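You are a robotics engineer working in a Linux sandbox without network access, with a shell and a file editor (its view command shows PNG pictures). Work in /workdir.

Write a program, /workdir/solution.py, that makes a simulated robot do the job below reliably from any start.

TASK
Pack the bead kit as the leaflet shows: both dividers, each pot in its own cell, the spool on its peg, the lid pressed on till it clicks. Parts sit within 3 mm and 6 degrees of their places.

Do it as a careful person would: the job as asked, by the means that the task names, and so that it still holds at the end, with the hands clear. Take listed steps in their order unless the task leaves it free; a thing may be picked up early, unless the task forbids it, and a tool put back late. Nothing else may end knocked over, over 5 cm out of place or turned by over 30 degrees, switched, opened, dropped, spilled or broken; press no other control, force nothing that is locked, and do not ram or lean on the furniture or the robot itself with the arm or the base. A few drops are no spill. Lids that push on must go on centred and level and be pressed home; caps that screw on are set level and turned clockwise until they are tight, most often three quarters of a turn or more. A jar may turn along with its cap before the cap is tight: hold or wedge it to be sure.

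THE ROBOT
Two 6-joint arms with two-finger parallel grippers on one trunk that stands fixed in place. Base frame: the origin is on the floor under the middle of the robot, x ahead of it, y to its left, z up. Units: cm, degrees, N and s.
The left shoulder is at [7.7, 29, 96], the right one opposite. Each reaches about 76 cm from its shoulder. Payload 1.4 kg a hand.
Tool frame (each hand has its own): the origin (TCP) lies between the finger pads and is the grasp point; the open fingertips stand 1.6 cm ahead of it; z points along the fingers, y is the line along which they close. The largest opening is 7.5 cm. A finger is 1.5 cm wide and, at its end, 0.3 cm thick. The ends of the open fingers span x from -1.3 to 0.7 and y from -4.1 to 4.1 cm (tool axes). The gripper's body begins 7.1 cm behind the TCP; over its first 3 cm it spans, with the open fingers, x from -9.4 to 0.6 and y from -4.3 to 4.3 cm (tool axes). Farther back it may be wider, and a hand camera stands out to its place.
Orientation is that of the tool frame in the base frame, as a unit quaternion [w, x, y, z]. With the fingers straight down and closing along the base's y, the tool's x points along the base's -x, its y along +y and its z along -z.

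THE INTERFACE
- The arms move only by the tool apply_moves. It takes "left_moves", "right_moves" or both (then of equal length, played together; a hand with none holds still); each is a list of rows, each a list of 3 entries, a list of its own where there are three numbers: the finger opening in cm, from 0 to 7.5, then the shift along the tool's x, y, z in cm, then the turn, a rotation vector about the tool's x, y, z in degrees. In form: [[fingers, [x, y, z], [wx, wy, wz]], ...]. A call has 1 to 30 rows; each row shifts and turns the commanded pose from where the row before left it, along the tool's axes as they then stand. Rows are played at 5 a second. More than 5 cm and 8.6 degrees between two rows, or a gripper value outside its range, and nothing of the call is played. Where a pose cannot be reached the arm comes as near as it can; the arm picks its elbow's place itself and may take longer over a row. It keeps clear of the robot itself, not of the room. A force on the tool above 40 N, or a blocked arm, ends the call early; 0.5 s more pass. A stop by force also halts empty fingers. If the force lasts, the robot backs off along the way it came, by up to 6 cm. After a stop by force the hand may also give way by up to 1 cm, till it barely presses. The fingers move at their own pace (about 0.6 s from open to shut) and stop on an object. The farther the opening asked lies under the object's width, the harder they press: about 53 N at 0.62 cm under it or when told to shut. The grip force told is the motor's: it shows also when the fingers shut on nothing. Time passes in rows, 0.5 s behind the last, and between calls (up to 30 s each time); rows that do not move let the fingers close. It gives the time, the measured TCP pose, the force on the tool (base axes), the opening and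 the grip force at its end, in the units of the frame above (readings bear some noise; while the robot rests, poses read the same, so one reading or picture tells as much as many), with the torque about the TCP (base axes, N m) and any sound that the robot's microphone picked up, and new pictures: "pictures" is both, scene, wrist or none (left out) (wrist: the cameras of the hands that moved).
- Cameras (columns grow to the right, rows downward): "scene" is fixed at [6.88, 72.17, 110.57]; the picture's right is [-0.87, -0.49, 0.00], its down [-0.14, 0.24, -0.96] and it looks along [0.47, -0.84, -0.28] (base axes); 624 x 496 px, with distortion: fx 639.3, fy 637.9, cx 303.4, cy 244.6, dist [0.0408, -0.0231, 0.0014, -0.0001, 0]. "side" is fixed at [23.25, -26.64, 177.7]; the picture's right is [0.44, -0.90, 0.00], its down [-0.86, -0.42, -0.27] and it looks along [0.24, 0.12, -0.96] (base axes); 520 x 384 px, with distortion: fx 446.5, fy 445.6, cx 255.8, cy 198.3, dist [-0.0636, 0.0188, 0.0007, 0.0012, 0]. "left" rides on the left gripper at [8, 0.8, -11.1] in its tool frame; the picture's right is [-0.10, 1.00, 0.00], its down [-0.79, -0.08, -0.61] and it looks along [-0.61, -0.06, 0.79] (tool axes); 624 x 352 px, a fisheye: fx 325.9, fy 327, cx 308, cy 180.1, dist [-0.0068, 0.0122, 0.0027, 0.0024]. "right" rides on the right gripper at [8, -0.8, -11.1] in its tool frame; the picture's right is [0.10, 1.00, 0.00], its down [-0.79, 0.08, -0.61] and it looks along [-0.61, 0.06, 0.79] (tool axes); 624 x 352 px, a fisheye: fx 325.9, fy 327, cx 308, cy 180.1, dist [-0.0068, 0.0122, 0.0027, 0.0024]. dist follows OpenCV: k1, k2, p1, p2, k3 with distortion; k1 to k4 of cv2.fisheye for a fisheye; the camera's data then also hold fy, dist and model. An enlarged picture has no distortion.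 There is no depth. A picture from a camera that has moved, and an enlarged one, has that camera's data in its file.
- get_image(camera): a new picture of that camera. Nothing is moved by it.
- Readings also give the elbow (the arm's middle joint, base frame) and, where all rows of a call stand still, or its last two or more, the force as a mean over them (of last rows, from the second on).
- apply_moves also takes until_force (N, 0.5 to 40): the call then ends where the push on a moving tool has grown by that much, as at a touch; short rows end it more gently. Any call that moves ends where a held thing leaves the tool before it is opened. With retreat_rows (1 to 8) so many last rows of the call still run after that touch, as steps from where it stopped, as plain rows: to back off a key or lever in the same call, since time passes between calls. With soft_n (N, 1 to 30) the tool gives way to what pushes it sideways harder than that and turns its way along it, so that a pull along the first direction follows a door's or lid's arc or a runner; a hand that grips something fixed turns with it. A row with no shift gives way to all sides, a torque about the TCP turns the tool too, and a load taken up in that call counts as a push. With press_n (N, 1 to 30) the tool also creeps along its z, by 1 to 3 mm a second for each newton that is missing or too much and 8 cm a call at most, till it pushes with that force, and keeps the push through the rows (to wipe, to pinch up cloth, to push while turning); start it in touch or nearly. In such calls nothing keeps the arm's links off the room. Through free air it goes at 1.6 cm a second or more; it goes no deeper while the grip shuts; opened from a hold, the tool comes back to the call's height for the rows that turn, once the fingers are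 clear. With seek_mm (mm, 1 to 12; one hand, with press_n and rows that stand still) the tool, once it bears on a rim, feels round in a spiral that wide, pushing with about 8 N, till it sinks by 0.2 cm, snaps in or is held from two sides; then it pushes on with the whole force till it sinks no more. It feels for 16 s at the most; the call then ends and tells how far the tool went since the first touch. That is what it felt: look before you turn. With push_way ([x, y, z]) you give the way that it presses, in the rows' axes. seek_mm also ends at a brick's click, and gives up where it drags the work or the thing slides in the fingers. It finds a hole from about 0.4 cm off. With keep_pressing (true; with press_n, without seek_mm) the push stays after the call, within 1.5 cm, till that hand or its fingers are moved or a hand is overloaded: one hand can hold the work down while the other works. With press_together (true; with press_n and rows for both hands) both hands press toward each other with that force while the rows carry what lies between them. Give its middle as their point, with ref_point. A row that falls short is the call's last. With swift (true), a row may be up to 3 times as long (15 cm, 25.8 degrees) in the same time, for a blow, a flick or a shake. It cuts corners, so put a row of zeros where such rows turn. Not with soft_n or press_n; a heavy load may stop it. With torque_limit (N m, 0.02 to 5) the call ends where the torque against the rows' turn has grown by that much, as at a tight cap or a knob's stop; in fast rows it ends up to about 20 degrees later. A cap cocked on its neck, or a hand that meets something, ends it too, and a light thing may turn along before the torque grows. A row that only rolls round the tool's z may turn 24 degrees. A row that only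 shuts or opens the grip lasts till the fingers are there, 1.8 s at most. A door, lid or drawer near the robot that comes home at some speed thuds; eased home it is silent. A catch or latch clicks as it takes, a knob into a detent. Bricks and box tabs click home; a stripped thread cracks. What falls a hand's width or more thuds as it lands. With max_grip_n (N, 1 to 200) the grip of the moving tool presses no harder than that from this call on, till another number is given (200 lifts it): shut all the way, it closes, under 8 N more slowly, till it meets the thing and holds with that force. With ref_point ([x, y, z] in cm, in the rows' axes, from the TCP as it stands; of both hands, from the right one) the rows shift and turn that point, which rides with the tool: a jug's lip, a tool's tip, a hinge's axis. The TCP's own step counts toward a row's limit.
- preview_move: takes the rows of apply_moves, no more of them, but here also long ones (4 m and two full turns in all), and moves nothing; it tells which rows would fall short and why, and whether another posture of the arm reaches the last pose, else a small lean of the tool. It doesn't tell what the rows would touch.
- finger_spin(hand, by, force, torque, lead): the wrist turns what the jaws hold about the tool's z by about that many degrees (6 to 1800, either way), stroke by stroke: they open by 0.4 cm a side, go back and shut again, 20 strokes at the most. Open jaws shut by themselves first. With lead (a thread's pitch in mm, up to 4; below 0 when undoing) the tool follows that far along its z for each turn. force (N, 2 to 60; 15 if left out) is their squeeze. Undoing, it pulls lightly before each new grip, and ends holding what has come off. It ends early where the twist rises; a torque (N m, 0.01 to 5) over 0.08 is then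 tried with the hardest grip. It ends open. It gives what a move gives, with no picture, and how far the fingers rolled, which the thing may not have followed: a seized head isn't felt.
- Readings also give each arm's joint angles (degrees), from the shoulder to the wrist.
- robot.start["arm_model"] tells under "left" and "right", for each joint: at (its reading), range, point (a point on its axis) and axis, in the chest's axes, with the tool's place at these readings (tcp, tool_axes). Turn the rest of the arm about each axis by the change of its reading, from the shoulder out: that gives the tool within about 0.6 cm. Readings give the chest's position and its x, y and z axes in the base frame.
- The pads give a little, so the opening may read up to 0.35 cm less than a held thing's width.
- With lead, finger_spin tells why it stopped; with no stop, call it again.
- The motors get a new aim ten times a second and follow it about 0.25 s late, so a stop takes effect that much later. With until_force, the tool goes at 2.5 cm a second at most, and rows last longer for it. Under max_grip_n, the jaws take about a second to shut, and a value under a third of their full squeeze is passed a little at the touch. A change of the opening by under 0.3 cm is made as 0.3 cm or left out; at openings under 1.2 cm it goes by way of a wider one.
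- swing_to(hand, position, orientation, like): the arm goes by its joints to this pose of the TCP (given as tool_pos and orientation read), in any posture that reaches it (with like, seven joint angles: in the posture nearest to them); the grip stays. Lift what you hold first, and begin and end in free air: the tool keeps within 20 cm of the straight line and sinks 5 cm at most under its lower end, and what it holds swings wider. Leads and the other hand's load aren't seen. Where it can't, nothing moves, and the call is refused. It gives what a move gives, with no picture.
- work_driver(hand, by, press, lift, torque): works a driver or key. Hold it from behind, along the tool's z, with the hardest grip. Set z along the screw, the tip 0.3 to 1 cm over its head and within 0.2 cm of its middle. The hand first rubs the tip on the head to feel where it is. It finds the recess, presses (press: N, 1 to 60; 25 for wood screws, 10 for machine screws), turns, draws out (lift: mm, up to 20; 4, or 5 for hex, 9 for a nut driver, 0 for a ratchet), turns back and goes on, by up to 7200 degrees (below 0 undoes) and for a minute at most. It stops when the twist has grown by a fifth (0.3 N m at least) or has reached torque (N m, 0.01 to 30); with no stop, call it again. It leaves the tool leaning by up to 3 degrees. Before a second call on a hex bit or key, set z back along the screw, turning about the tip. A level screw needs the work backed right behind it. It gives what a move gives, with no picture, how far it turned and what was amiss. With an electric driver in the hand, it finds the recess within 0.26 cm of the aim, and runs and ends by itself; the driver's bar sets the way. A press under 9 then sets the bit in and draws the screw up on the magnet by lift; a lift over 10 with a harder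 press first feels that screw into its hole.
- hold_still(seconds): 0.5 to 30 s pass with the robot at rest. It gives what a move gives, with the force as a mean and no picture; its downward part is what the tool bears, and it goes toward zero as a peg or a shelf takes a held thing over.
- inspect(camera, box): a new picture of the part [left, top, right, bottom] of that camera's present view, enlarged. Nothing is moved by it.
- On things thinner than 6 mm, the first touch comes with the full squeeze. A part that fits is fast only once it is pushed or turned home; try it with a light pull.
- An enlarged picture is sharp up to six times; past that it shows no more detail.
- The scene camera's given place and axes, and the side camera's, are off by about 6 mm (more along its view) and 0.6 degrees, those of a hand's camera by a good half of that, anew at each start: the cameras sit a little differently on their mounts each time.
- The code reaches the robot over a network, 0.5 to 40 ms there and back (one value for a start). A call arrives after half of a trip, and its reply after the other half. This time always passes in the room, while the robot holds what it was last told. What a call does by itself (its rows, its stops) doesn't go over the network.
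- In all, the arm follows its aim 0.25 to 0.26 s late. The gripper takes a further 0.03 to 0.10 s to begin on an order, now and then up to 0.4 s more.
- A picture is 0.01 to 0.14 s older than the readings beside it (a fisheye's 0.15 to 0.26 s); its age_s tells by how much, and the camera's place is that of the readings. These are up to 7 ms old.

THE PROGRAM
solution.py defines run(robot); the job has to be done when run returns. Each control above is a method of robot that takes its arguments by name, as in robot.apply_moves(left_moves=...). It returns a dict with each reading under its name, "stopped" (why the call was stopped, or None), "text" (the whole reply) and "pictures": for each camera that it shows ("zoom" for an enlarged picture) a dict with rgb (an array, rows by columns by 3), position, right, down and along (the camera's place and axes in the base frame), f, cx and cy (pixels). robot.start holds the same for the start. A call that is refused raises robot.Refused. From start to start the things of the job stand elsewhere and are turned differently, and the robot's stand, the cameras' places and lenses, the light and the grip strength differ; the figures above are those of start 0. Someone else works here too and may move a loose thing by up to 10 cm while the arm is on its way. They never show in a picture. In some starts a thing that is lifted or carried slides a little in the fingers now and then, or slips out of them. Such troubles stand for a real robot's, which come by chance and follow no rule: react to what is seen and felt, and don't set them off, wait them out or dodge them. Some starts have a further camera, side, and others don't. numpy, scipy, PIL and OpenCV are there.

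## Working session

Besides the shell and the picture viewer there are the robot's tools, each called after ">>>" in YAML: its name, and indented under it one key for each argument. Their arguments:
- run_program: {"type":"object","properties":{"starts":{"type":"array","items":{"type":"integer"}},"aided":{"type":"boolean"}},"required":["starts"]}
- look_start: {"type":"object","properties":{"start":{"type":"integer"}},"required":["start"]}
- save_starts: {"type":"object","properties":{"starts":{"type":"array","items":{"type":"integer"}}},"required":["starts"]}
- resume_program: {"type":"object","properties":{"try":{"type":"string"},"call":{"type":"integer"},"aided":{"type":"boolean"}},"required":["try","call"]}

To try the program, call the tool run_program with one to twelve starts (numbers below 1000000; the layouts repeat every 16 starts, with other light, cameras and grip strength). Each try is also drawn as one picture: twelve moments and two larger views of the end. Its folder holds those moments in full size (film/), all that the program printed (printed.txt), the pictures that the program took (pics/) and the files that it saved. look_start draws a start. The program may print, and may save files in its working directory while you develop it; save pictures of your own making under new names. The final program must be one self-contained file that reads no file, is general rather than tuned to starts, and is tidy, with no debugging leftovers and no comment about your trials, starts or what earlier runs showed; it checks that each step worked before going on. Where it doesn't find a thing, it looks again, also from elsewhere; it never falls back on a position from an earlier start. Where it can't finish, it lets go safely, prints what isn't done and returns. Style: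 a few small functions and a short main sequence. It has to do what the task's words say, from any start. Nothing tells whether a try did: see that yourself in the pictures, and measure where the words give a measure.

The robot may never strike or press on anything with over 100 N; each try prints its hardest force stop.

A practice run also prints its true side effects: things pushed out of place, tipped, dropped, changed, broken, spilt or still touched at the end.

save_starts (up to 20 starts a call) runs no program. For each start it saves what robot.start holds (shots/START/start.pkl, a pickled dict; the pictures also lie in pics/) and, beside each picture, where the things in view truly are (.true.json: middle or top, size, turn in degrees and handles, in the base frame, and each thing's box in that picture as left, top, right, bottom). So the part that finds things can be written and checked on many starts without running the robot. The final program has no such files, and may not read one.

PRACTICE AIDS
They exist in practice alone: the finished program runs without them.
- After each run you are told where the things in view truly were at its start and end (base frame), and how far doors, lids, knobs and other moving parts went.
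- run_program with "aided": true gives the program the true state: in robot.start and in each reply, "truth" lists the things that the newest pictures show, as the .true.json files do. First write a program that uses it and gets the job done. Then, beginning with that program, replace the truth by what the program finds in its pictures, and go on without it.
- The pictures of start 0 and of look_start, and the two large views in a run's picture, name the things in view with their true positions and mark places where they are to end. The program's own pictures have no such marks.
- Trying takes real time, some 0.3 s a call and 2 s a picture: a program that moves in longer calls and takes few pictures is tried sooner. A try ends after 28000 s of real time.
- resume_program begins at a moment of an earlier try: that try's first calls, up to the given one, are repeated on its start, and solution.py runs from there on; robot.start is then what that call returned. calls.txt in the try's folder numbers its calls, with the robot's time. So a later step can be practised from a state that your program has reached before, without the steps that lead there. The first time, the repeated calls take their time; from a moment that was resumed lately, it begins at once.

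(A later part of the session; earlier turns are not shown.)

```bash
cd /workdir && cat src/c_arm.py src/d_hand.py
```

```text
# ---------------------------------------------------------------- the arms

JOINTS = [0, 1, 3, 4, 5, 6]
SHOULDER, ELBOW = 1, 2
BREAKAWAY = np.array([0.6, 1.1, 1.0, 0.8, 0.7, 0.7])
DRAG = 0.55 * BREAKAWAY
SHAKE = [2, -1.7, 1.4, -1.2, 1, -0.85, 0.7, -0.55, 0.4, -0.25, 0]


class Arm:
    """Moves one arm by its joints. Poses are true poses: the joint readings plus their offsets."""

    def __init__(self, robot, side):
        model, chest = robot.start['arm_model'][side], robot.start['chest position']
        self.robot, self.side = robot, side
        self.at, self.axes = np.array(model['at'])[JOINTS], np.array(model['axis'])[JOINTS]
        self.axes /= norm(self.axes, axis=1, keepdims=True)
        self.pivots = np.array(model['point'])[JOINTS] + chest
        self.low, self.high = (np.array(model['range'])[JOINTS] + [3, -3]).T
        self.low[ELBOW] = 24
        self.rest = pose(*np.add(model['tcp'], chest))
        self.rest[:3, :3] = cv2.Rodrigues(cv2.Rodrigues(np.array(model['tool_axes']).T)[0])[0]
        self.base = self.pivots[0, :2]
        self.offset, self.sag, self.opening = np.zeros(6), np.zeros(6), 7.5
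        self.pulse = 1.1 * BREAKAWAY
        self.read(robot.start)
        self.aim = self.q.copy()

    def chain(self, q):
        """The tool's pose at these joint angles, and its shift and turn for a degree of each joint."""
        T, axes, pivots = np.eye(4), [], []
        for axis, pivot, angle in zip(self.axes, self.pivots, q - self.at):
            axes.append(T[:3, :3] @ axis)
            pivots.append(place(T, pivot))
            turn = pose(0, 0, 0, *axis * angle)
            turn[:3, 3] = pivot - turn[:3, :3] @ pivot
            T = T @ turn
        T = T @ self.rest
        return T, np.vstack([np.radians(np.cross(axes, T[:3, 3] - pivots)).T, np.transpose(axes)])

    def pose_at(self, q):
        return self.chain(q + self.offset)[0]

    @property
    def pose(self):
        return self.pose_at(self.q)

    def bearing(self, point):
        return np.degrees(np.arctan2(point[1] - self.base[1], point[0] - self.base[0]))

    def solve(self, goal, q=None):
        """The joint readings that come nearest to a pose, and how far they stay from it."""
        if q is None:
            q = np.array([self.axes[0, 2] * self.bearing(goal[:3, 3]), 40, 80, 50, 90, 0])
        weight = np.array([1, 1, 1, 0.35, 0.35, 0.35])
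        for _ in range(14):
            T, slope = self.chain(q + self.offset)
            miss, slope = weight * gap(T, goal), weight[:, None] * slope
            if norm(miss) < 0.005:
                break
            step = np.linalg.solve(slope.T @ slope + 1e-4 * np.eye(6), slope.T @ miss)
            q = np.clip(q + step * min(1, 30 / abs(step).max()), self.low, self.high)
        return q, norm(miss)

    def reaches(self, *goals):
        return all(self.solve(goal)[1] < 0.05 for goal in goals)

    def read(self, reply):
        """Takes in a reply; the tool's pose sharpens the rounded joint readings."""
        q = np.array(reply[self.side + '_joint angles'])[JOINTS]
        w, *v = reply[self.side + '_orientation']
        read = pose(*reply[self.side + '_tool_pos'], *np.multiply(v, 2 * np.degrees(np.arctan2(norm(v), w)) / norm(v)))
        T, slope = self.chain(q)
        sure = np.array([100, 100, 100, 25, 25, 25])
        self.q = q + np.linalg.lstsq(np.vstack([slope * sure[:, None], 30 * np.eye(6)]),
                                     np.r_[gap(T, read) * sure, np.zeros(6)], rcond=None)[0]
        self.width, self.reply = reply[self.side + '_gripper_width'], reply

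    def play(self, aims, **options):
        """Sends the motors through these joint angles, a row for each."""
        for first in range(0, len(aims), 30):
            rows, before = [], self.chain(self.aim)[0]
            for self.aim in aims[first:first + 30]:
                after = self.chain(self.aim)[0]
                step, before = six(inv(before) @ after), after
                rows.append([self.opening, step[:3].tolist(), step[3:].tolist()])
            self.read(self.robot.apply_moves(**{self.side + '_moves': rows}, pictures='none', **options))
            if self.reply['stopped']:
                self.aim = self.q.copy()
                raise Trouble(self.reply['stopped'])

    def line(self, goal, pace=2.5):
        """The aims that take the tool straight to a pose, starting and ending gently."""
        start, end = self.aim - self.sag, self.solve(goal)[0]
        a, b = self.pose_at(start)[:3, 3], self.pose_at(end)[:3, 3]
        count = int(max(norm(b - a) / pace, abs(end - start).sum() / 9, abs(end - start).max() / 4.5)) + 2
        aims = []
        for share in np.cumsum(np.r_[0.5, np.ones(count - 2), 0.5]) / (count - 1):
            q = start + share * (end - start)
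            T = self.pose_at(q)
            T[:3, 3] = a + share * (b - a)
            straight, miss = self.solve(T, q)
            aims.append((straight if miss < 0.05 else q) + self.sag)
        return aims

    def move(self, goal, pace=2.5):
        aims = self.line(goal, pace)
        self.play(aims + aims[-1:])

    def glide(self, goal, pace=0.6):
        """A short straight move in which each joint is led by as much as its friction holds it back."""
        self.aim, sent = self.q + self.sag, self.aim
        aims = self.line(goal, pace)
        lead, self.aim = DRAG * np.clip((aims[-1] - self.aim) / 0.4, -1, 1), sent
        self.play([aim + lead for aim in aims + aims[-1:]])

    def settle(self, goal, pace=1.5):
        """Goes to a pose and ends with a dying shake, which frees the joints from their friction."""
        aims = self.line(goal, pace)
        self.play(aims + [aims[-1] + size * BREAKAWAY * [1, 1, -1, 1, 1, 1] for size in SHAKE])
        self.sag += 0.6 * (self.aim - self.q - self.sag)

    def sinking(self, goal):
        """What the shoulder alone needs to bring the tool to a pose's height, and the miss it leaves."""
        T, slope = self.chain(self.q + self.offset)
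        miss = gap(T, goal)
        turn = miss[2] / slope[2, SHOULDER]
        slope = slope - np.outer(slope[:, SHOULDER], slope[2]) / slope[2, SHOULDER]
        T = self.pose_at(self.q + turn * np.eye(6)[SHOULDER])
        return turn, gap(T, goal)[[0, 1, 5]], slope[[0, 1, 5], 3:]

    def raised(self, goal, height):
        """The pose from which the shoulder alone lowers the tool by height to a pose."""
        q = self.solve(goal)[0]
        q[SHOULDER] += height / self.chain(q + self.offset)[1][2, SHOULDER]
        return self.pose_at(q)

    def sink(self, goal):
        turn = self.sinking(goal)[0]
        if turn > 0.1:
            self.play([self.q + self.sag + np.eye(6)[SHOULDER] * (0.6 + turn * share) for share in (0.3, 0.7, 1)])

    def relax(self):
        self.play([self.q + self.sag])

    def grip(self, opening):
        self.opening = opening
        self.play([self.aim] * 2)

    def line_up(self, goal, within):
        """Taps the wrist joints until the shoulder alone would lower the tool through a pose."""
        for _ in range(25):
            _, miss, slope = self.sinking(goal)
            need = np.linalg.solve(slope, miss)
            size = abs(need) * norm(slope * [[1], [1], [0.1]], axis=0)
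            if size.max() < within:
                return True
            need, before = np.r_[0, 0, 0, need * (size > within)], self.q
            self.play([before + self.sag + np.sign(need) * self.pulse + need, before + self.sag])
            share = (self.q - before) / np.where(need, need, np.inf)
            self.pulse *= np.where(need == 0, 1, np.where(share < 0.3, 1.1, np.where(share > 1.4, 0.88, 1)))
        return False


def gap(T, goal):
    """Shift and turn, in base axes, from one pose to another."""
    return np.r_[goal[:3, 3] - T[:3, 3], six(goal @ inv(T))[3:]]


# ---------------------------------------------------------------- the hands

FINGERTIP = np.array([0.62, 0.17, 1.6])
PAD = pose(z=-1.05)
CARRY = TABLE + 13
ON_TABLE = (2, 2, 0.5, 0.6, 0.6, 8)


class Hand(Arm):
    """An arm with its camera and what it holds."""

    def __init__(self, robot, side):
        super().__init__(robot, side)
        self.lens = robot.start['pictures'][side]
        camera = pose(*self.lens['position'])
        camera[:3, :3] = np.transpose([self.lens[axis] for axis in ('right', 'down', 'along')])
        self.mount = inv(self.pose) @ camera
        self.gains = white_balance(self.lens['rgb'])
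        self.inward = -np.sign(self.base[1])
        self.held = self.hold = None  # the thing in the fingers and its pose in the tool frame

    def look(self, points=None):
        """The camera's whole view, or an enlarged one of these points."""
        camera = self.pose @ self.mount
        if points is None:
            return View(self.robot.get_image(camera=self.side)['pictures'][self.side], camera, self.gains)
        pixels, size = project(self.lens, place(inv(camera), points)), np.array(self.lens['rgb'].shape[1::-1])
        box = np.r_[np.clip(pixels.min(axis=0) - 6, 0, size - 40), np.clip(pixels.max(axis=0) + 6, 40, size)]
        reply = self.robot.inspect(camera=self.side, box=box.astype(int).tolist())
        return View(reply['pictures']['zoom'], camera, self.gains)

    def perch(self, radius, inward, height, pitch=0):
        """A pose in polar terms about the arm's own base."""
        angle = inward * self.inward
        return pose(*self.base, rz=angle) @ tool(radius, 0, TABLE + height, 0, pitch)

    def park(self):
        if norm(self.pose[:2, 3] - self.perch(24, -10, 28)[:2, 3]) > 3:
            self.travel(self.perch(24, -10, 28))

    def above(self, goal):
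        """A pose at carrying height over a goal, nearer to the base if need be; None if there is none."""
        for back in (0, 2, 4):
            T = goal.copy()
            T[:3, 3] += place(pose(rz=self.bearing(T[:3, 3])), [-back, 0, max(0, CARRY - T[2, 3])])
            if self.reaches(T):
                return T

    def travel(self, goal):
        """Goes up, across and down to a pose."""
        away = gap(self.pose, goal)
        if norm(away[:2]) > 3 or norm(away[3:]) > 12:
            for T in (self.pose, goal):
                over = self.above(T)
                if T[2, 3] < CARRY - 1.5 and over is not None:
                    self.move(over)
        self.move(goal)

    def effort(self, T, width, obstacles):
        """How awkward it is to hold something this wide at a pose; inf if the hand can't."""
        if abs(wrap(yaw_of(T) + 180 - self.bearing(T[:3, 3]))) > 112:
            return np.inf
        q, miss = self.solve(T)
        fingers = place(T, [[x, side * (width / 2 + 0.7), z] for x in (-0.6, 0.6) for side in (-1, 1) for z in (1.6, 0)])
        camera = (T @ self.mount)[None, :3, 3]
        room = min([min(distance(fingers, other).min(), distance(camera, other)[0] - 2.5) for other in obstacles] + [2])
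        if miss > 0.05 or room < 0.1 or camera[0, 2] < TABLE + 3.6:
            return np.inf
        return (max(0, 62 - q[ELBOW]) / 12) ** 2 + max(0, q[3] - 74) / 4 + (q[5] / 75) ** 2 + (2 - room) ** 2

    def find_fingertips(self):
        """Corrects the camera's place on the hand by where it sees the two open fingertips."""
        self.grip(7.5)
        tips = (FINGERTIP + [0, self.width / 2, 0]) * [[1, -1, 1], [1, 1, 1]]
        view = self.look(place(self.pose, tips * [1, 1.3, 1]))
        dark, seen = np.uint8(view.classes == HIDDEN), []
        scale = view.lens['f'] / 14.5
        for pixel in view.pixels(place(self.pose, tips)):
            left, top = np.maximum(pixel - 1.4 * scale, 0).astype(int)
            window = dark[top:int(pixel[1] + 1.4 * scale), left:int(pixel[0] + 1.4 * scale)]
            parts = cv2.connectedComponents(cv2.morphologyEx(window, cv2.MORPH_OPEN, np.ones((3, 3))))[1]
            rows, columns = np.nonzero(parts == np.bincount(parts[-1], minlength=2)[1:].argmax() + 1)
            if len(rows) == 0 or rows.min() == 0:
                return False
            seen.append([left + columns[rows < rows.min() + 0.15 * scale].mean(), top + rows.min()])
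        fit = least_squares(lambda shift: (project(view.lens, place(inv(pose(*shift) @ self.mount), tips)) - seen).ravel(),
                            np.zeros(3))
        if norm(fit.x) > 1.5 or norm(fit.fun) > 0.15 * scale:
            return False
        self.mount = pose(*fit.x) @ self.mount
        return True


def flat(T, height):
    """The pose set upright at this height."""
    return pose(T[0, 3], T[1, 3], height, rz=yaw_of(T))


def lifted(T, height):
    return pose(z=height) @ T


def around(thing, T, margin):
    length, width, height = thing.size
    return place(T, prism(length + 2 * margin, width + 2 * margin, 0, height, width / 2 + margin if thing.round else 0.01))


def distance(points, thing):
    """How far points are from the thing's box."""
    x, y, z = abs(place(inv(thing.pose), points) - [0, 0, thing.size[2] / 2]).T
    length, width, height = np.divide(thing.size, 2)
    beyond = [np.hypot(x, y) - length, z - height] if thing.round else [x - length, y - width, z - height]
    return norm(np.maximum(beyond, 0), axis=0)
```

```bash
cd /workdir && cat src/e_job.py; cat dev/debug.py
```

```text
# ---------------------------------------------------------------- knowing where things are

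class Bench:
    """The two hands and what is known of the things on the table."""

    def __init__(self, robot):
        self.hands = [Hand(robot, 'left'), Hand(robot, 'right')]
        self.case, self.dividers, self.pots, self.spool, self.lid = make_kit()
        self.rack = Thing('rack', (16, 10, 1.2), [], [], [])
        self.loose = [self.lid, self.spool, *self.pots, *self.dividers[::-1]]
        self.packed = []
        self.table, self.front = TABLE, None
        self.sightings = []  # for each place of the case: (hand, joint readings, its pose seen from the tool)

    def use(self, hand):
        for other in self.hands:
            if other is not hand:
                other.park()
        return hand

    def seat(self, thing):
        return self.case.pose @ pose(*thing.seat[:3], rz=thing.seat[3])

    def level(self, thing):
        return self.table + 0.6 * (thing in self.dividers)

    def obstacles(self, thing):
        for other in self.packed:
            other.pose = self.seat(other)
        return [other for other in (*self.loose, *self.packed, self.case, self.rack) if other is not thing]

    def overview(self, hand):
        self.use(hand).opening = 0
        views = []
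        for perch in (hand.perch(34, 40, 30, 5), hand.perch(24, -10, 28)):
            hand.travel(perch)
            views.append(hand.look())
        return views

    def survey(self):
        """Finds the loose things and the table's front edge from above."""
        views = [view for hand in self.hands for view in self.overview(hand)]
        for thing in self.loose:
            centre, span = (50, 0, self.level(thing)), (28, 48)
            if thing is self.dividers[0]:
                centre, span = self.dividers[1].pose[:3, 3], (7, 3)
            thing.pose, score = search(views, thing, centre, span)
            note(thing.name, six(thing.pose), score)
        xs = np.arange(15, 50, 0.5)
        wood = evidence(views, [(self.table, [WOOD])], xs, np.arange(-25, 25, 0.5))
        self.front = xs[np.argmax(np.median(wood, axis=0) > 0)]
        if self.rack.pose is None:
            self.rack.pose = pose(*np.mean([d.pose[:2, 3] for d in self.dividers], axis=0), self.table,
                                  rz=yaw_of(self.dividers[1].pose))
        note('front', self.front)

    def calibrate(self):
        """Works out each arm's joint offsets from how its camera sees the case in several postures."""
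        case = self.case
        self.sightings.append([])
        for hand in self.hands:
            self.use(hand).opening = 0
            for turn, height, pitch in ((0, 28, 5), (55, 22, -5), (-55, 21, 20)):
                hand.travel(viewpoint(hand, case.pose[:3, 3], turn, height, pitch))
                guess = case.pose
                if len(self.sightings) == 1:
                    guess = search([hand.look()], case, guess[:3, 3], 8, yaw_of(guess) + np.arange(-15, 16, 3))[0]
                view = hand.look(around(case, guess, 2))
                seen, support = max((refine(view, case, guess @ pose(rz=half), (2, 2, 3, 6, 6, 8), 2) for half in (0, 180)),
                                    key=lambda fit: fit[1])
                note('calibrate', hand.side, six(seen), support)
                if support > 0.75:
                    self.sightings[-1].append((hand, hand.q, inv(hand.pose) @ seen))
                    self.solve_offsets()

    def solve_offsets(self):
        def misses(x):
            for k, hand in enumerate(self.hands):
                hand.offset = x[6 * k:6 * k + 6]
            found = [x[:12] / 2.5, x[12:13] / 0.7]
            for sightings, (dx, dy, turn) in zip(self.sightings, x[13:].reshape(-1, 3)):
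                for number, (hand, q, seen) in enumerate(sightings):
                    T = hand.pose_at(q) @ seen
                    if number == 0:
                        self.case.pose = flat(T, TABLE + x[12]) @ pose(dx, dy, rz=turn)
                    found.append(gap(T, self.case.pose) / [0.12, 0.12, 0.12, 0.3, 0.3, 0.2])
            return np.concatenate(found)

        start = np.r_[self.hands[0].offset, self.hands[1].offset, self.table - TABLE, np.zeros(3 * len(self.sightings))]
        x = least_squares(misses, start, loss='soft_l1', f_scale=2, max_nfev=15).x
        m = misses(x)
        self.table = TABLE + x[12]
        note('offsets', x[:13], 'rms', np.sqrt(np.mean(m[13:] ** 2)), 'max', abs(m[13:]).max())

    def sight(self, hand, thing, span=2.5):
        """Measures a thing near its last place; True if it is there."""
        view = hand.look(around(thing, thing.pose, span) if span < 5 else None)
        yaws = yaw_of(thing.pose) + np.arange(-3 * span, 3 * span + 1, 1.5)
        guess, score = search([view], thing, (*thing.pose[:2, 3], self.level(thing)), span, yaws)
        if thing.round:
            guess = guess @ pose(rz=yaw_of(thing.pose))
        seen, support = refine(view, thing, guess, ON_TABLE)
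        note('sight', thing.name, six(seen), 'moved', gap(thing.pose, seen)[:3], 'score', score, 'support', support)
        if support > 0.5:
            thing.pose = seen
        return support > 0.5

    def check_hold(self, hand):
        """Measures how the thing sits in the fingers."""
        thing, guess = hand.held, hand.pose @ hand.hold
        view = hand.look(around(thing, guess, 0.8))
        slack = (0.5, 0.05, 0.15, 0.5, 1.5, 0.7) if thing in self.dividers else (0.5, 0.5, 0.2, 2, 2, 2)
        seen, support = refine(view, thing, guess, slack, 0.6)
        note('hold', thing.name, six(inv(guess) @ seen), 'support', support, 'width', hand.width)
        if support > 0.4:
            hand.hold = inv(hand.pose) @ seen

    def check_case(self, hand):
        view = hand.look(around(self.case, self.case.pose, 0.8))
        seen, support = refine(view, self.case, flat(self.case.pose, self.table), (1, 1, 0.3, 0.5, 0.5, 4), 1)
        note('case', six(seen), 'moved', gap(self.case.pose, seen)[[0, 1, 5]], 'support', support)
        if support > 0.5:
            self.case.pose = seen
        return view


def viewpoint(hand, target, turn, height, pitch):
    """A pose from which the hand's camera sees a point from about this side, height and slant."""
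    for share in (1, 0.6, 0.3, 0):
        for slant in range(pitch, 40, 5):
            away = height / np.cos(np.radians(25 + slant))
            T = (pose(*target) @ tool(0, 0, 0, hand.bearing(target) + share * turn, slant)
                 @ pose(0.42 * away - 8, 0, 11.1 - 0.91 * away))
            if hand.effort(T, 0, []) < 3:
                return T
    raise Trouble('the case is out of reach')


# ---------------------------------------------------------------- moving things

def free_spots(bench, thing, cost):
    """Free places on the table for a thing, the cheapest for each of its headings."""
    length, width, _ = thing.size
    footprint = [[x, y, 1] for x in np.linspace(-length, length, 9) / 2 for y in np.linspace(-width, width, 5) / 2]
    points = sorted((np.array([x, y]) for x in np.arange(bench.front + 4, 56) for y in np.arange(-30, 30)), key=cost)
    obstacles, spots = bench.obstacles(thing), []
    for yaw in [0] if thing.round else range(0, 180, 30):
        for point in points:
            T = pose(*point, bench.table, rz=yaw)
            covered = place(T, footprint)
            if covered[:, 0].min() > bench.front + 2.5 and all(distance(covered, other).min() > 2.5 for other in obstacles):
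                spots += [(cost(point), T @ pose(rz=turn)) for turn in range(0, 360, 15 if thing.round else 180)]
                break
    return spots


def plan(bench, thing, targets, pitches, least=np.inf):
    """The easiest way to take a thing to one of the targets, which are (cost, pose) pairs.

    Gives the hand, the thing's pose now, the target, its pose in the hand and the width held; or None.
    """
    obstacles = [other for other in bench.obstacles(thing) if thing not in bench.dividers or other in bench.loose]
    best = None
    for pitch in pitches:
        for hand in bench.hands:
            for x, y, z, yaw, width in thing.grips:
                grasp, cost, ends = tool(x, y, z, yaw, pitch) @ PAD, pitch / 10 + (width > 6), []
                for options in ([(0, T) for T in thing.turned(thing.pose)], targets):
                    if cost < least:
                        effort, T = min(((extra + hand.effort(T @ grasp, width, obstacles), T) for extra, T in options),
                                        key=lambda option: option[0])
                        cost, ends = cost + effort, ends + [T]
                if cost < least:
                    best, least = (hand, *ends, inv(grasp), width), cost
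    note('plan', thing.name, least, best and (best[0].side, six(best[2]), six(inv(best[3]))))
    return best


def pick_up(bench, thing, way):
    """Takes a thing in the planned way; False if it was not there."""
    hand, thing.pose, _, hold, width = way
    bench.use(hand).opening = min(7.5, width + 3)
    hand.travel(thing.pose @ inv(hold) @ pose(z=-5))
    expected = thing.pose
    if not bench.sight(hand, thing):
        bench.sight(hand, thing, 12) or bench.survey()
        return False
    if norm(gap(expected, thing.pose)[:2]) > 2:
        return False
    grasp = thing.pose @ inv(hold)
    hand.settle(grasp)
    if thing in bench.dividers:
        hand.line_up(grasp, 0.07)
    note('grasp miss', six(inv(hand.pose) @ grasp))
    stood = inv(hand.pose) @ thing.pose
    hand.grip(0)
    note('gripped', hand.width, six(inv(hand.pose) @ grasp))
    if abs(hand.width - width) > 0.6:
        hand.grip(min(7.5, width + 3))
        hand.move(grasp @ pose(z=-5))
        return False
    hand.held, hand.hold = thing, pose(six(stood @ inv(hold))[0], 0, six(stood @ inv(hold))[2]) @ hold
    hand.glide(lifted(hand.pose, 1.5))
    hand.move(lifted(hand.pose, 2.5))
    bench.check_hold(hand)
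    return True


def let_go(hand):
    thing = hand.held
    thing.pose = hand.pose @ hand.hold
    hand.relax()
    hand.held = None
    hand.grip(min(7.5, hand.width + 1))
    hand.glide(hand.pose @ pose(z=-2))
    hand.move(hand.pose @ pose(z=-3.5))


def shift(bench, thing, cost):
    """Sets a thing down on a free part of the table."""
    for _ in range(4):
        way = plan(bench, thing, free_spots(bench, thing, cost), range(0, 61, 10))
        if way is None:
            raise Trouble(f'the {thing.name} is out of reach')
        if pick_up(bench, thing, way):
            hand = way[0]
            goal = way[2] @ inv(hand.hold)
            hand.travel(lifted(goal, 2))
            hand.glide(lifted(goal, 0.5))
            hand.sink(lifted(goal, -0.15))
            note('set down', gap(hand.pose, goal))
            let_go(hand)
            thing.pose = flat(thing.pose, bench.table)
            return
    raise Trouble(f'the {thing.name} could not be picked up')


def fetch(bench, thing):
    """Brings a thing over its place in the case, by way of the table if it stands far off. Gives the hand."""
    for _ in range(6):
        way = plan(bench, thing, [(0, T) for T in thing.turned(bench.seat(thing))], (0, 10, 20), 8)
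        if way is None:
            shift(bench, thing, lambda point: norm(point - bench.case.pose[:2, 3]) / 10 + stretch(bench, point))
        elif pick_up(bench, thing, way):
            hand = way[0]
            turn = inv(bench.seat(thing)) @ way[2]
            return hand, lambda height: lifted(bench.seat(thing) @ turn, height) @ inv(hand.hold)
    raise Trouble(f'the {thing.name} could not be picked up')


def stretch(bench, point):
    """How far the two arms have to stretch to work at a point."""
    left, right = (norm(hand.base - point) for hand in bench.hands)
    return (max(0, left - 41) / 3) ** 2 + (max(0, right - 43) / 5) ** 2


# ---------------------------------------------------------------- the steps

def enter(bench, hand, at, gate, depth, within):
    """Aims the held thing at its opening, gate above its seat, and lowers it by depth into it."""
    hand.travel(at(gate + 2))
    bench.check_case(hand)
    for attempt in range(6):
        hand.settle(hand.raised(at(gate), 0.9))
        bench.check_case(hand)
        bench.check_hold(hand)
        miss = hand.sinking(at(gate))[1]
        note('hover miss', miss)
        if norm(miss[:2]) > 0.5:
            continue
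        ok = hand.line_up(at(gate), within)
        note('lined up', ok, hand.sinking(at(gate))[1])
        hand.sink(at(gate - depth))
        note('sunk', six(inv(at(gate) @ hand.hold) @ hand.pose @ hand.hold), hand.reply[hand.side + '_contact_force'])
        hand.look(around(hand.held, hand.pose @ hand.hold, 1.5))
        if hand.pose[2, 3] < at(gate - depth / 2)[2, 3]:
            return
        hand.glide(at(gate + 1.5))
    raise Trouble(f'the {hand.held.name} does not go in')


def lower(hand, at, height):
    hand.glide(pose(z=at(height)[2, 3] - hand.pose[2, 3]) @ hand.pose)
    note('lowered', six(inv(at(0) @ hand.hold) @ hand.pose @ hand.hold), hand.reply[hand.side + '_contact_force'])


def verify(bench, hand, thing):
    view = bench.check_case(hand)
    seen, support = refine(view, thing, bench.seat(thing), (0.5, 0.5, 0.15, 1, 1, 2), 0.6)
    note('VERIFY', thing.name, six(inv(bench.seat(thing)) @ seen), 'support', support)
    bench.loose.remove(thing)
    bench.packed.append(thing)


def pack_divider(bench, thing):
    hand, at = fetch(bench, thing)
    enter(bench, hand, at, 2.65, 1.0, 0.03)
    lower(hand, at, -0.2)
    bench.check_case(hand)
    bench.check_hold(hand)
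    let_go(hand)
    verify(bench, hand, thing)


def pack_pot(bench, thing):
    hand, at = fetch(bench, thing)
    enter(bench, hand, at, 2.6, 0.8, 0.1)
    lower(hand, at, 0.6)
    bench.check_case(hand)
    bench.check_hold(hand)
    hand.line_up(at(0), 0.06)
    hand.sink(at(-0.1))
    note('down', six(inv(at(0) @ hand.hold) @ hand.pose @ hand.hold))
    let_go(hand)
    verify(bench, hand, thing)


def pack_spool(bench, thing):
    hand, at = fetch(bench, thing)
    enter(bench, hand, at, 2.5, 0.9, 0.06)
    lower(hand, at, -0.1)
    let_go(hand)
    verify(bench, hand, thing)


def close_lid(bench, thing):
    hand, at = fetch(bench, thing)
    hand.travel(at(5))
    hand.look()
    hand.settle(hand.raised(at(0.8), 2.4))
    hand.look()
    hand.line_up(at(0.8), 0.04)
    hand.sink(at(0.3))
    note('sunk', six(inv(at(0) @ hand.hold) @ hand.pose @ hand.hold), hand.reply[hand.side + '_contact_force'])
    hand.look()
    start = hand.aim - hand.sag
    for depth in np.arange(0.5, 4, 0.5):
        hand.move(lifted(hand.pose_at(start), -depth))
        note('press', depth, six(inv(at(0) @ hand.hold) @ hand.pose @ hand.hold), hand.reply[hand.side + '_contact_force'])
        if hand.reply[hand.side + '_contact_force'][2] > 28:
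            break
    let_go(hand)
    hand.look()


def get_ready(robot):
    bench = Bench(robot)
    for hand in bench.hands:
        hand.park()
    found = [search(bench.overview(hand), bench.case, (50, 0, TABLE), (28, 40)) for hand in bench.hands]
    bench.case.pose, score = max(found, key=lambda pair: pair[1])
    note('case', six(bench.case.pose), score)
    for hand in bench.hands:
        bench.use(hand).travel(hand.perch(42, 20, 18))
        hand.gains = white_balance(hand.look().lens['rgb'])
        note('tips', hand.find_fingertips(), six(hand.mount))
    bench.calibrate()
    bench.survey()
    return bench


def bring_case_near(bench):
    """Moves the case to where both hands work well, and first whatever stands in its way."""
    case, cost = bench.case, lambda point: stretch(bench, point)
    if cost(case.pose[:2, 3]) > 5:
        for thing in sorted([*bench.pots, bench.spool], key=lambda thing: cost(thing.pose[:2, 3]))[:3]:
            if min(cost for cost, _ in free_spots(bench, case, cost)) > 5.5:
                shift(bench, thing, lambda point: norm(point - [bench.front + 6, -28]) / 10)
        shift(bench, case, cost)
        bench.calibrate()


def run(robot):
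    bench = get_ready(robot)
    bring_case_near(bench)
    for thing in bench.dividers:
        pack_divider(bench, thing)
    for thing in bench.pots:
        pack_pot(bench, thing)
    pack_spool(bench, bench.spool)
    close_lid(bench, bench.lid)
    for hand in bench.hands:
        hand.park()


# ================================================================ DEBUG
import pickle, os, traceback
np.set_printoptions(precision=2, suppress=True, linewidth=220, floatmode='fixed', sign=' ')
_D = dict(plays=[], fits=[], views=[], calls=[], t=0, truth={}, out=None)
_NAMES = {'purple bead case': 'case', 'pink bead pot': 'pink pot', 'yellow bead pot': 'yellow pot', 'blue bead pot': 'blue pot', 'orange bead pot': 'orange pot', 'elastic cord spool': 'spool', 'clear case lid': 'lid', 'long divider': 'long divider', 'short divider': 'short divider'}


def note(*a):
    if _D['out']:
        print('%4.0f c%d v%d' % (_D['t'], len(_D['calls']), len(_D['views']) - 1), *['%.2f' % x if isinstance(x, (float, np.floating)) else x for x in a], file=_D['out'], flush=True)


class _Spy:
    def __init__(s, robot):
        s.r = robot; s.start = robot.start; s.Refused = robot.Refused

    def __getattr__(s, name):
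        def call(**k):
            r = getattr(s.r, name)(**k)
            _D['t'] = r.get('time', _D['t'])
            for t in r.get('truth') or []:
                if t['name'] in _NAMES: _D['truth'][_NAMES[t['name']]] = t
            _D['calls'].append((name, k, {a: b for a, b in r.items() if a != 'pictures'}))
            if name == 'apply_moves':
                extra = [l for l in r['text'].split('\n') if not l.startswith(('time', 'left_', 'right_', 'chest', 'truth', 'stops so far')) and 'joints allow' not in l]
                if r['stopped'] or extra: note('!!', str(r['stopped'])[:110], str(extra)[:200])
            return r
        return call


_View_init, _refine, _run = View.__init__, refine, run


def _view(self, picture, camera, gains):
    _View_init(self, picture, camera, gains)
    self.number = len(_D['views'])
    p = dict(picture); p['rgb'] = cv2.imencode('.png', picture['rgb'])[1]
    _D['views'].append(dict(pic=p, camera=camera, gains=gains, truth=dict(_D['truth']), t=_D['t'], call=len(_D['calls'])))


def refine(view, thing, guess, *a, **k):
    r = _refine(view, thing, guess, *a, **k)
    _D['fits'].append(dict(view=view.number, name=thing.name, guess=guess, args=a, kw=k, T=r[0], support=r[1]))
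    return r


_play = Arm.play


def _played(self, aims, **k):
    q, aim = self.q, self.aim
    try:
        _play(self, aims, **k)
    finally:
        _D['plays'].append(dict(side=self.side, q0=q, aim0=aim, aims=np.array(aims), q=self.q, sag=self.sag.copy(), offset=self.offset.copy(), call=len(_D['calls']), by=traceback.extract_stack()[-2].name))


def run(robot):
    View.__init__, Arm.play = _view, _played
    _D['out'] = open('out.txt', 'w')
    try:
        _run(_Spy(robot))
    except Exception:
        note(traceback.format_exc()); print(traceback.format_exc()[-300:])
    finally:
        note('end'); _D['out'] = None
        pickle.dump(_D, open('log.pkl', 'wb'))
```

```bash
cd /workdir; cat dev/lib.py dev/lg.sh dev/sv.py dev/u4.py dev/u6.py dev/fake.py; ls runs
```

```text
import sys,glob,json,pickle,time,os;sys.path.insert(0,'/workdir/dev')
for f in sorted(glob.glob('/workdir/src/*.py')): exec(compile(open(f).read(),f,'exec'))
from mont import mont
np.set_printoptions(precision=2,suppress=True,linewidth=200,floatmode='fixed',sign=' ')
PAL=np.uint8([[120,120,120],[0,0,0],[200,60,150],[255,255,255],[0,200,0],[130,130,0],[180,100,255],[0,255,255],[255,120,0],[0,120,255]])
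def campose(p):
    T=np.eye(4);T[:3,:3]=cv2.Rodrigues(cv2.Rodrigues(np.array([p['right'],p['down'],p['along']]).T)[0])[0];T[:3,3]=p['position'];return T
def bgr(v): return np.clip(v.rgb[:,:,::-1],0,255).astype(np.uint8).copy()
PAL=np.uint8([[120,120,120],[0,0,0],[70,110,140],[200,60,150],[255,255,255],[0,200,0],[130,130,0],[180,100,255],[0,255,255],[255,120,0],[0,120,255]])
NAMES={'purple bead case':'case','pink bead pot':'pink pot','yellow bead pot':'yellow pot','blue bead pot':'blue pot','orange bead pot':'orange pot','elastic cord spool':'spool','clear case lid':'lid','long divider':'long divider','short divider':'short divider'}
def truths(l): return {NAMES[t['name']]:pose(*t['centre'][:2],t['foot_top_z'][0],rz=t['yaw']) for t in l if t['name'] in NAMES}
def layout(s): return truths(sum((json.load(open(f))['things'] for f in glob.glob(f'/workdir/shots/{s%16}/pics/*.true.json')),[]))
def kit():
    c,d,p,s,l=make_kit();return {t.name:t for t in [c,*d,*p,s,l]}
def draw(v,thing,T,im=None,col=(0,0,255)):
    im=bgr(v) if im is None else im
    for c,pts in thing.shapes:
        X,N=outline(v,T,pts)
        for a in v.pixels(place(T,X)):
            if np.abs(a).max()<3000: cv2.circle(im,tuple(np.round(a*8).astype(int).tolist()),6,col,-1,cv2.LINE_AA,3)
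    return im
def note(*a): print(*['%.2f' % x if isinstance(x, (float, np.floating)) else x for x in a])
def load(run):
    return pickle.load(open(glob.glob(f'/workdir/runs/*{run}/log.pkl')[-1],'rb'))
def view(D,i):
    d=D['views'][i];p=dict(d['pic']);p['rgb']=cv2.imdecode(p['rgb'],1);v=View(p,d['camera'],d['gains']);v.number=i;return v
def show(D,i,cls=False):
    v=view(D,i);im=PAL[v.classes].copy() if cls else bgr(v);K=kit();best={}
    for f in D['fits']:
        if f['view']==i and f['support']>=best.get(f['name'],f)['support']: best[f['name']]=f
    for f in best.values(): draw(v,K[f['name']],f['T'],im)
    cv2.putText(im,'v%d '%i+' '.join('%s %.2f'%(f['name'][:5],f['support']) for f in best.values()),(5,im.shape[0]-10),0,.9,(0,255,255),2);return im
def reading(D,i):
    "last reply with joint readings before view i, and the side of the view"
    k=D['views'][i]['call'];side=D['calls'][k-1][1]['camera']
    while 'left_joint angles' not in D['calls'][k-1][2]: k-=1
    return D['calls'][k-1][2],side
#!/bin/sh
# lg.sh run [grep -v pattern]
grep -v -E "^ +(File|~|\^)|^    |^Traceback|^$" /workdir/runs/$1/out.txt | sed -E 's/ +/ /g; s/\[ /[/g' | cut -c1-${W:-170}
# sv.py run views... [c] [wN] : montage of views with fits
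from lib import *
a=sys.argv[1:];cls='c' in a;w=[int(x[1:]) for x in a if x[0]=='w'] or [400];ims=[]
for x in a:
    if 'start' in x: D=load(x)
    elif x[0].isdigit():
        r=[int(k) for k in x.split('-')]
        for i in range(r[0],min(r[-1]+1,len(D['views']))):
            ims.append(show(D,i))
            if cls: ims.append(show(D,i,True))
H=max(i.shape[0] for i in ims);ims=[cv2.copyMakeBorder(i,0,H-i.shape[0],0,0,0) for i in ims]
mont('/workdir/dev/a.png',ims,min(len(ims),max(1,1900//w[0])),w[0])
from lib import *
K=kit();case=K['case'];ims=[]
def drawfit(v,thing,T):
    im=bgr(v);scale=v.lens['f']/norm(T[:3,3]-v.camera[:3,3])
    for c,corners in thing.shapes:
        P,N=outline(v,T,corners);px=v.pixels(place(T,P));o=find_edges(v,px,N,4,c)
        vis=(v.classes_at(px[:,None]+N[:,None]*[[-2],[4]])!=HIDDEN).all(1)
        for a,d,k in zip(px,o,vis):
            col=(0,255,0) if abs(d)<1.3 else (0,255,255) if np.isfinite(d) else (0,0,255) if k else (255,0,0)
            if np.abs(a).max()<3000: cv2.circle(im,tuple(np.round(a*8).astype(int).tolist()),8,col,-1,cv2.LINE_AA,3)
    return im
if __name__=='__main__':
  for s,i in ((15,9),(15,17),(0,9),(5,11)):
    D=load('010_start%d'%s);v=view(D,i);f=max((f for f in D['fits'] if f['view']==i),key=lambda f:f['support'])
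    T,sup=fit_case(v,case,f['T'],(2,2,3,6,6,8),1);print(sup);ims+=[drawfit(v,case,T),PAL[v.classes]]
  mont('/workdir/dev/a.png',ims,4,480)
import lib
from lib import *
class R: pass
lib.note=lambda *a:0
def desc(B,thing,w):
    if w is None: return 'NONE'
    h,a,b,hold,wd=w;qa=h.solve(a@inv(hold))[0];qb=h.solve(b@inv(hold))[0]
    return '%s p%d e%d/%d r%d/%d'%(h.side[0],round(np.degrees(np.arccos(-hold[2,2]))),qa[2],qb[2],qa[5],qb[5])
for s in map(int,sys.argv[1:]):
    r=R();r.start=pickle.load(open('/workdir/shots/%d/start.pkl'%s,'rb'));B=Bench(r);L=layout(s);t0=time.time()
    for t in (B.case,*B.loose): t.pose=L[t.name]
    B.rack.pose=pose(*np.mean([d.pose[:2,3] for d in B.dividers],0),74,rz=90);B.front=B.dividers[0].pose[0,3]-12;o=[]
    for h in B.hands:
        for v in ((0, 28, 5), (55, 22, -5), (-55, 21, 20)): viewpoint(h,B.case.pose[:3,3],*v)
    if stretch(B,B.case.pose[:2,3])>5:
        cost=lambda p:stretch(B,p)
        for t in sorted([*B.pots, B.spool], key=lambda thing: cost(thing.pose[:2, 3]))[:3]:
            if min(c for c,_ in free_spots(B,B.case,cost))>4:
                w=plan(B,t,free_spots(B,t,lambda point: norm(point - [B.front + 6, -28]) / 10),range(0,61,10));o.append('aside '+t.name[:3]+str(t.pose[:2,3].round())+desc(B,t,w));t.pose=w[2]
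        w=plan(B,B.case,free_spots(B,B.case,lambda p:stretch(B,p)),range(0,61,10));o.append('case '+desc(B,B.case,w)+' ->%s'%six(w[2])[[0,1,5]].round().astype(int));B.case.pose=w[2]
    for t in (*B.dividers,*B.pots,B.spool,B.lid):
        x=t.name[:3]+' '
        for k in range(3):
            w=plan(B,t,[(0,T) for T in t.turned(B.seat(t))],(0,10,20),8)
            if w: break
            w=plan(B,t,free_spots(B,t,lambda point: norm(point - B.case.pose[:2, 3]) / 10 + stretch(B, point)),range(0,61,10));x+='['+desc(B,t,w)+'] '
            if w is None: break
            t.pose=w[2]
        o.append(x+desc(B,t,w));B.loose.remove(t);B.packed.append(t)
    print(s,'%.0fs'%(time.time()-t0),' | '.join(o),flush=True)
# crude offline robot: exact kinematics, start pictures; only catches syntax errors
from lib import *
class Fake:
    class Refused(Exception): pass
    def __init__(s,n):
        s.start=pickle.load(open(f'/workdir/shots/{n}/start.pkl','rb'));s.a={k:Arm(s,k) for k in('left','right')};s.T={k:a.pose for k,a in s.a.items()};s.r=dict(s.start)
    def apply_moves(s,**k):
        for side,a in s.a.items():
            for g,d,w in k.get(side+'_moves',[]):
                assert norm(d)<=5 and norm(w)<=8.6 and 0<=g<=7.5,(d,w,g)
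                s.T[side]=s.T[side]@pose(*d,*w);a.q=a.solve(s.T[side],a.q)[0];s.r[side+'_gripper_width']=g;s.r['time']+=.2
            from scipy.spatial.transform import Rotation as R
            s.r[side+'_tool_pos']=s.T[side][:3,3];s.r[side+'_orientation']=np.roll(R.from_matrix(s.T[side][:3,:3]).as_quat(),1);s.r[side+'_joint angles']=np.insert(a.q,2,0)
        return dict(s.r)
    def get_image(s,camera): return s.start
    def inspect(s,camera,box): return {'pictures':{'zoom':s.start['pictures'][camera]}}
if __name__=='__main__': run(Fake(3))
002_start1
003_start0
004_start0
005_start0
005_start21
005_start38
006_start0
007_start0
008_start0
008_start11
008_start13
008_start14
008_start3
008_start4
009_start0
009_start21
009_start3
010_start0
010_start10
010_start13
010_start15
010_start2
010_start5
011_start0
011_start11
011_start13
011_start3
011_start4
011_start9
012_start13
012_start4
```

View /workdir/start0/pics/000_scene.png

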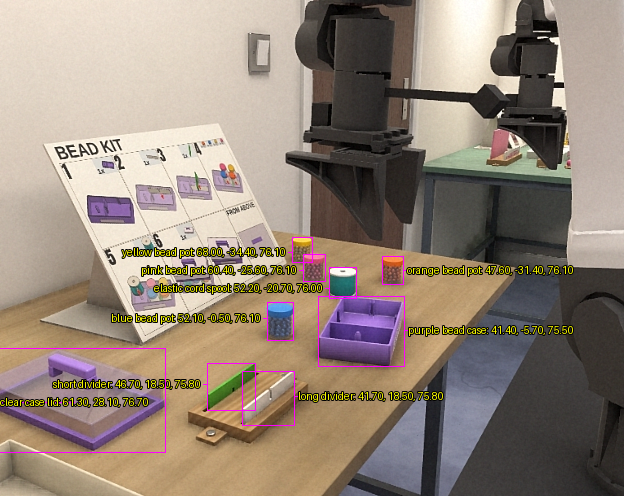

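```bash
cd /workdir && dev/lg.sh 011_start3 | head -90; cd dev; python3 sv.py 011_start3 32-43 w470
```

```text
 20 c10 v3 case [46.50 3.30 74.00 0.00 0.00 60.00] 0.61
 27 c14 v5 tips True [8.10 0.62 -11.14 -28.47 -31.40 91.76]
 36 c19 v7 tips True [8.24 -0.84 -10.80 -30.57 -27.70 81.13]
 43 c23 v9 calibrate left [46.96 2.28 73.71 -1.45 1.76 -120.40] 0.92
 43 c23 v9 offsets [-0.00 -0.00 -0.50 -1.32 0.39 -0.04 0.00 -0.00 0.00 0.00 0.00 0.00 0.14] rms 0.03 max 0.07
 47 c26 v11 calibrate left [48.17 1.69 74.24 1.41 -1.16 -120.21] 0.96
 47 c26 v11 offsets [-0.03 0.39 -0.90 -0.85 -0.18 -2.66 -0.00 -0.00 0.00 -0.00 -0.00 -0.00 0.01] rms 0.87 max 2.09
 54 c29 v13 calibrate left [47.92 1.62 74.01 0.28 -1.18 -122.57] 0.91
 54 c29 v13 offsets [-0.04 0.32 -0.66 -0.83 0.13 -0.71 -0.00 0.00 -0.00 0.00 -0.00 0.00 -0.07] rms 0.95 max 2.57
 64 c33 v15 calibrate right [48.67 5.34 75.55 8.62 -0.85 -120.51] 0.92
 64 c33 v15 offsets [2.41 0.28 -0.07 -1.30 0.05 -1.18 -4.53 0.34 1.09 5.47 -1.61 -1.23 -0.31] rms 0.82 max 2.47
 69 c37 v17 calibrate right [46.82 0.24 73.75 -0.39 0.92 -123.64] 0.89
 69 c37 v17 offsets [1.68 0.34 0.07 -1.46 0.02 -1.46 -3.96 1.35 -0.38 5.77 -1.20 -1.04 -0.41] rms 0.88 max 2.58
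 77 c41 v19 calibrate right [46.80 0.56 73.82 0.29 0.15 -123.60] 0.86
 77 c41 v19 offsets [1.73 0.29 -0.04 -1.32 0.04 -1.30 -4.04 1.50 -0.70 6.04 -1.28 -1.32 -0.32] rms 0.86 max 2.52
 97 c50 v23 lid [62.80 9.40 73.68 0.00 0.00 96.00] 0.38
 97 c50 v23 spool [33.90 -35.90 73.68 0.00 0.00 0.00] 0.59
 97 c50 v23 pink pot [44.10 -19.70 73.68 0.00 0.00 0.00] 0.68
 97 c50 v23 yellow pot [40.50 -27.10 73.68 0.00 0.00 0.00] 0.72
 97 c50 v23 blue pot [52.50 -25.10 73.68 0.00 0.00 0.00] 0.64
 97 c50 v23 orange pot [42.30 -41.10 73.68 0.00 0.00 0.00] 0.59
 97 c50 v23 short divider [46.65 22.25 74.28 0.00 0.00 87.00] 0.49
 97 c50 v23 long divider [41.70 22.30 74.28 0.00 0.00 87.00] 0.73
 97 c50 v23 front 30.00
 97 c50 v23 plan case 1.71 ('left', array([38.00, 3.00, 73.68, 0.00, 0.00, -90.00]), array([-2.15, -1.68, 3.03, -122.05, 122.05, 10.68]))
 105 c53 v24 sight case [46.77 0.50 73.71 -0.59 0.05 -123.36] moved [-0.06 -0.07 0.04] score 0.56 support 0.90
 109 c54 v24 grasp miss [-0.21 -0.01 -0.30 0.11 -0.22 -0.08]
 110 c55 v24 gripped 0.60 [-0.22 -0.08 -0.30 -0.04 -0.23 0.05]
 113 c58 v25 hold case [-0.18 0.01 0.07 0.55 0.24 1.19] support 0.86 width 0.60
 124 c63 v25 set down [0.27 -0.19 -0.16 -0.30 -0.86 0.07]
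 133 c70 v26 calibrate left [37.74 3.18 73.75 -0.54 -0.25 -90.05] 0.92
 133 c70 v26 offsets [1.80 0.10 0.15 -1.30 0.18 -1.23 -3.95 1.46 -0.78 6.16 -1.28 -1.25 -0.26] rms 0.83 max 2.32
 138 c73 v27 calibrate left [37.68 3.42 73.76 0.21 0.33 -89.64] 0.97
 138 c73 v27 offsets [1.78 -0.10 0.34 -1.35 0.15 -1.19 -3.92 1.41 -0.84 6.27 -1.28 -1.27 -0.19] rms 0.82 max 2.38
 146 c76 v28 calibrate left [37.57 3.38 73.71 -0.39 0.96 -89.85] 0.83
 146 c76 v28 offsets [1.79 0.10 0.04 -1.35 0.09 -1.78 -4.06 1.45 -0.89 6.30 -1.27 -0.84 -0.21] rms 0.85 max 2.39
 155 c79 v29 calibrate right [37.79 3.52 73.84 0.44 0.36 -90.37] 0.93
 155 c79 v29 offsets [1.99 -0.01 0.20 -1.39 0.09 -1.85 -4.01 1.06 -0.24 6.20 -1.16 -0.50 -0.20] rms 0.85 max 2.36
 161 c82 v30 calibrate right [37.50 3.27 73.75 0.13 0.24 -90.69] 0.98
 161 c82 v30 offsets [2.07 -0.05 0.31 -1.46 0.09 -1.81 -4.01 0.96 -0.06 6.15 -1.12 -0.48 -0.22] rms 0.82 max 2.38
 169 c85 v31 calibrate right [37.55 3.30 74.05 -1.19 1.63 -91.03] 0.84
 169 c85 v31 offsets [2.21 -0.07 0.19 -1.34 0.09 -1.74 -3.99 0.58 0.56 5.90 -1.03 -0.44 -0.16] rms 1.09 max 5.68
 169 c85 v31 plan long divider 1.24 ('left', array([37.44, 0.10, 74.04, 0.00, 0.00, -90.80]), array([-0.00, 0.00, 2.90, 0.00, 180.00, 0.00]))
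 181 c89 v32 sight long divider [41.71 21.54 73.46 -1.46 0.91 -92.51] moved [0.01 -0.76 -0.82] score 0.65 support 1.47
 206 c113 v32 grasp miss [0.21 -0.30 0.65 -0.65 3.68 0.35]
 207 c114 v32 gripped 0.21 [0.16 -0.08 0.64 -1.09 3.47 0.52]
 210 c117 v33 hold long divider [-0.40 -0.21 -0.06 -2.56 2.74 0.46] support 0.89 width 0.20
 217 c121 v34 case [37.44 2.98 73.96 -0.27 -0.17 -90.86] moved [-0.04 -0.12 -0.06] support 0.80
 220 c123 v35 case [37.42 2.93 73.99 -0.43 -0.27 -90.84] moved [-0.01 -0.04 0.02] support 0.79
 220 c124 v36 hold long divider [0.21 0.00 -0.06 0.02 -1.46 0.13] support 0.83 width 0.20
 220 c124 v36 hover miss [0.04 0.23 -0.15]
 243 c149 v36 lined up False [0.10 0.15 0.07]
 244 c150 v36 sunk [-0.15 -0.26 -0.83 -1.26 -0.66 0.08] [2.6, -3.6, 0.4]
 246 c152 v37 lowered [-0.16 -0.25 1.23 -1.19 -0.76 0.14] [-1.2, -0.3, 6.8]
 246 c153 v38 case [37.48 3.09 73.89 -0.53 -0.13 -90.67] moved [0.06 0.15 0.17] support 0.80
 246 c154 v39 hold long divider [0.49 0.00 0.06 -0.05 -1.25 0.10] support 0.82 width 0.19
 252 c159 v40 case [37.47 3.03 74.02 -0.42 -0.16 -90.75] moved [-0.01 -0.05 -0.08] support 0.79
 252 c159 v40 VERIFY long divider [-0.00 -0.20 -0.37 0.57 2.58 0.09] support 0.96
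 252 c159 v40 plan short divider 1.23 ('left', array([37.43, 0.04, 74.24, -0.37, 0.16, -0.75]), array([1.30, 0.00, 2.90, 0.00, 180.00, 0.00]))
 258 c163 v41 sight short divider [46.88 22.00 74.05 -0.26 -0.44 -92.21] moved [0.23 -0.25 -0.22] score 0.76 support 0.78
 262 c165 v41 grasp miss [0.04 -0.01 0.04 -0.12 0.26 0.02]
 263 c166 v41 gripped 0.21 [0.05 0.01 -0.05 -0.01 0.32 0.02]
 266 c169 v42 hold short divider [0.05 -0.06 0.24 -0.47 -0.25 0.60] support 0.96 width 0.21
 275 c173 v43 case [37.43 3.00 73.91 0.09 -0.11 -90.85] moved [-0.04 -0.04 -0.11] support 0.87
 278 c175 v44 case [37.57 3.14 73.94 0.22 -0.08 -90.62] moved [0.14 0.14 0.24] support 0.93
 278 c176 v45 hold short divider [0.11 -0.08 -0.20 -1.82 -0.58 -0.43] support 0.95 width 0.19
 278 c176 v45 hover miss [0.13 0.30 0.71]
 302 c201 v45 lined up False [-0.01 -0.05 -0.27]
 303 c202 v45 sunk [-0.16 0.28 -0.49 0.58 1.10 0.17] [-5.6, 3.8, 3.6]
 305 c204 v46 lowered [-0.16 0.23 2.05 0.58 1.23 0.22] [5.7, -3.6, 10.8]
 305 c205 v47 case [37.41 3.06 73.82 0.19 0.03 -90.88] moved [-0.17 -0.07 -0.27] support 0.92
 305 c206 v48 hold short divider [0.02 -0.00 -0.05 0.05 -0.86 -0.08] support 0.90 width 0.19
 311 c211 v49 case [37.39 3.14 73.98 0.22 0.51 -90.69] moved [-0.02 0.08 0.19] support 0.91
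 311 c211 v49 VERIFY short divider [0.39 0.40 0.13 2.17 -0.84 0.22] support 0.94
 311 c211 v49 plan pink pot 2.90 ('right', array([39.65, 2.68, 74.17, 0.49, -0.30, 104.31]), array([-0.00, 0.00, 4.90, 0.00, 180.00, 0.00]))
 322 c216 v50 sight pink pot [43.24 -20.44 73.44 -0.23 0.60 13.92] moved [-0.86 -0.74 -0.24] score 0.94 support 0.87
 326 c217 v50 grasp miss [-0.24 -0.10 -0.10 0.08 -0.52 0.08]
 327 c218 v50 gripped 3.58 [-0.22 -0.09 -0.09 0.18 -0.50 0.11]
 330 c221 v51 hold pink pot [-0.01 0.24 -0.23 2.32 0.47 -0.28] support 0.43 width 3.58
 337 c225 v52 case [37.50 3.07 73.85 0.27 -0.44 -90.84] moved [0.11 -0.07 -0.15] support 0.73
 340 c227 v53 case [37.61 2.93 73.90 0.28 -0.49 -91.12] moved [0.10 -0.14 -0.28] support 0.75
 340 c228 v54 hold pink pot [-0.21 -0.14 0.22 -1.57 1.37 -0.63] support 0.45 width 3.58
 340 c228 v54 hover miss [0.16 -0.01 0.42]
 342 c230 v54 lined up True [0.10 -0.01 0.41]
 343 c231 v54 sunk [-0.22 0.17 -0.73 -0.31 2.12 -0.44] [1.9, 1.0, 0.2]
 345 c233 v55 lowered [-0.21 0.16 0.69 -0.43 2.04 -0.49] [-0.4, -0.7, 2.0]
 345 c234 v56 case [37.49 2.90 73.74 -0.65 -0.64 -91.15] moved [-0.11 -0.03 -0.04] support 0.68
 345 c235 v57 hold pink pot [-0.34 0.67 0.32 11.48 4.90 1.47] support 0.25 width 3.58
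 354 c244 v57 down [-0.14 -0.19 0.05 -2.03 1.31 -0.45]
 359 c249 v58 case [37.91 3.06 74.20 -0.03 -0.06 -90.12] moved [0.42 0.16 1.04] support 0.73
```

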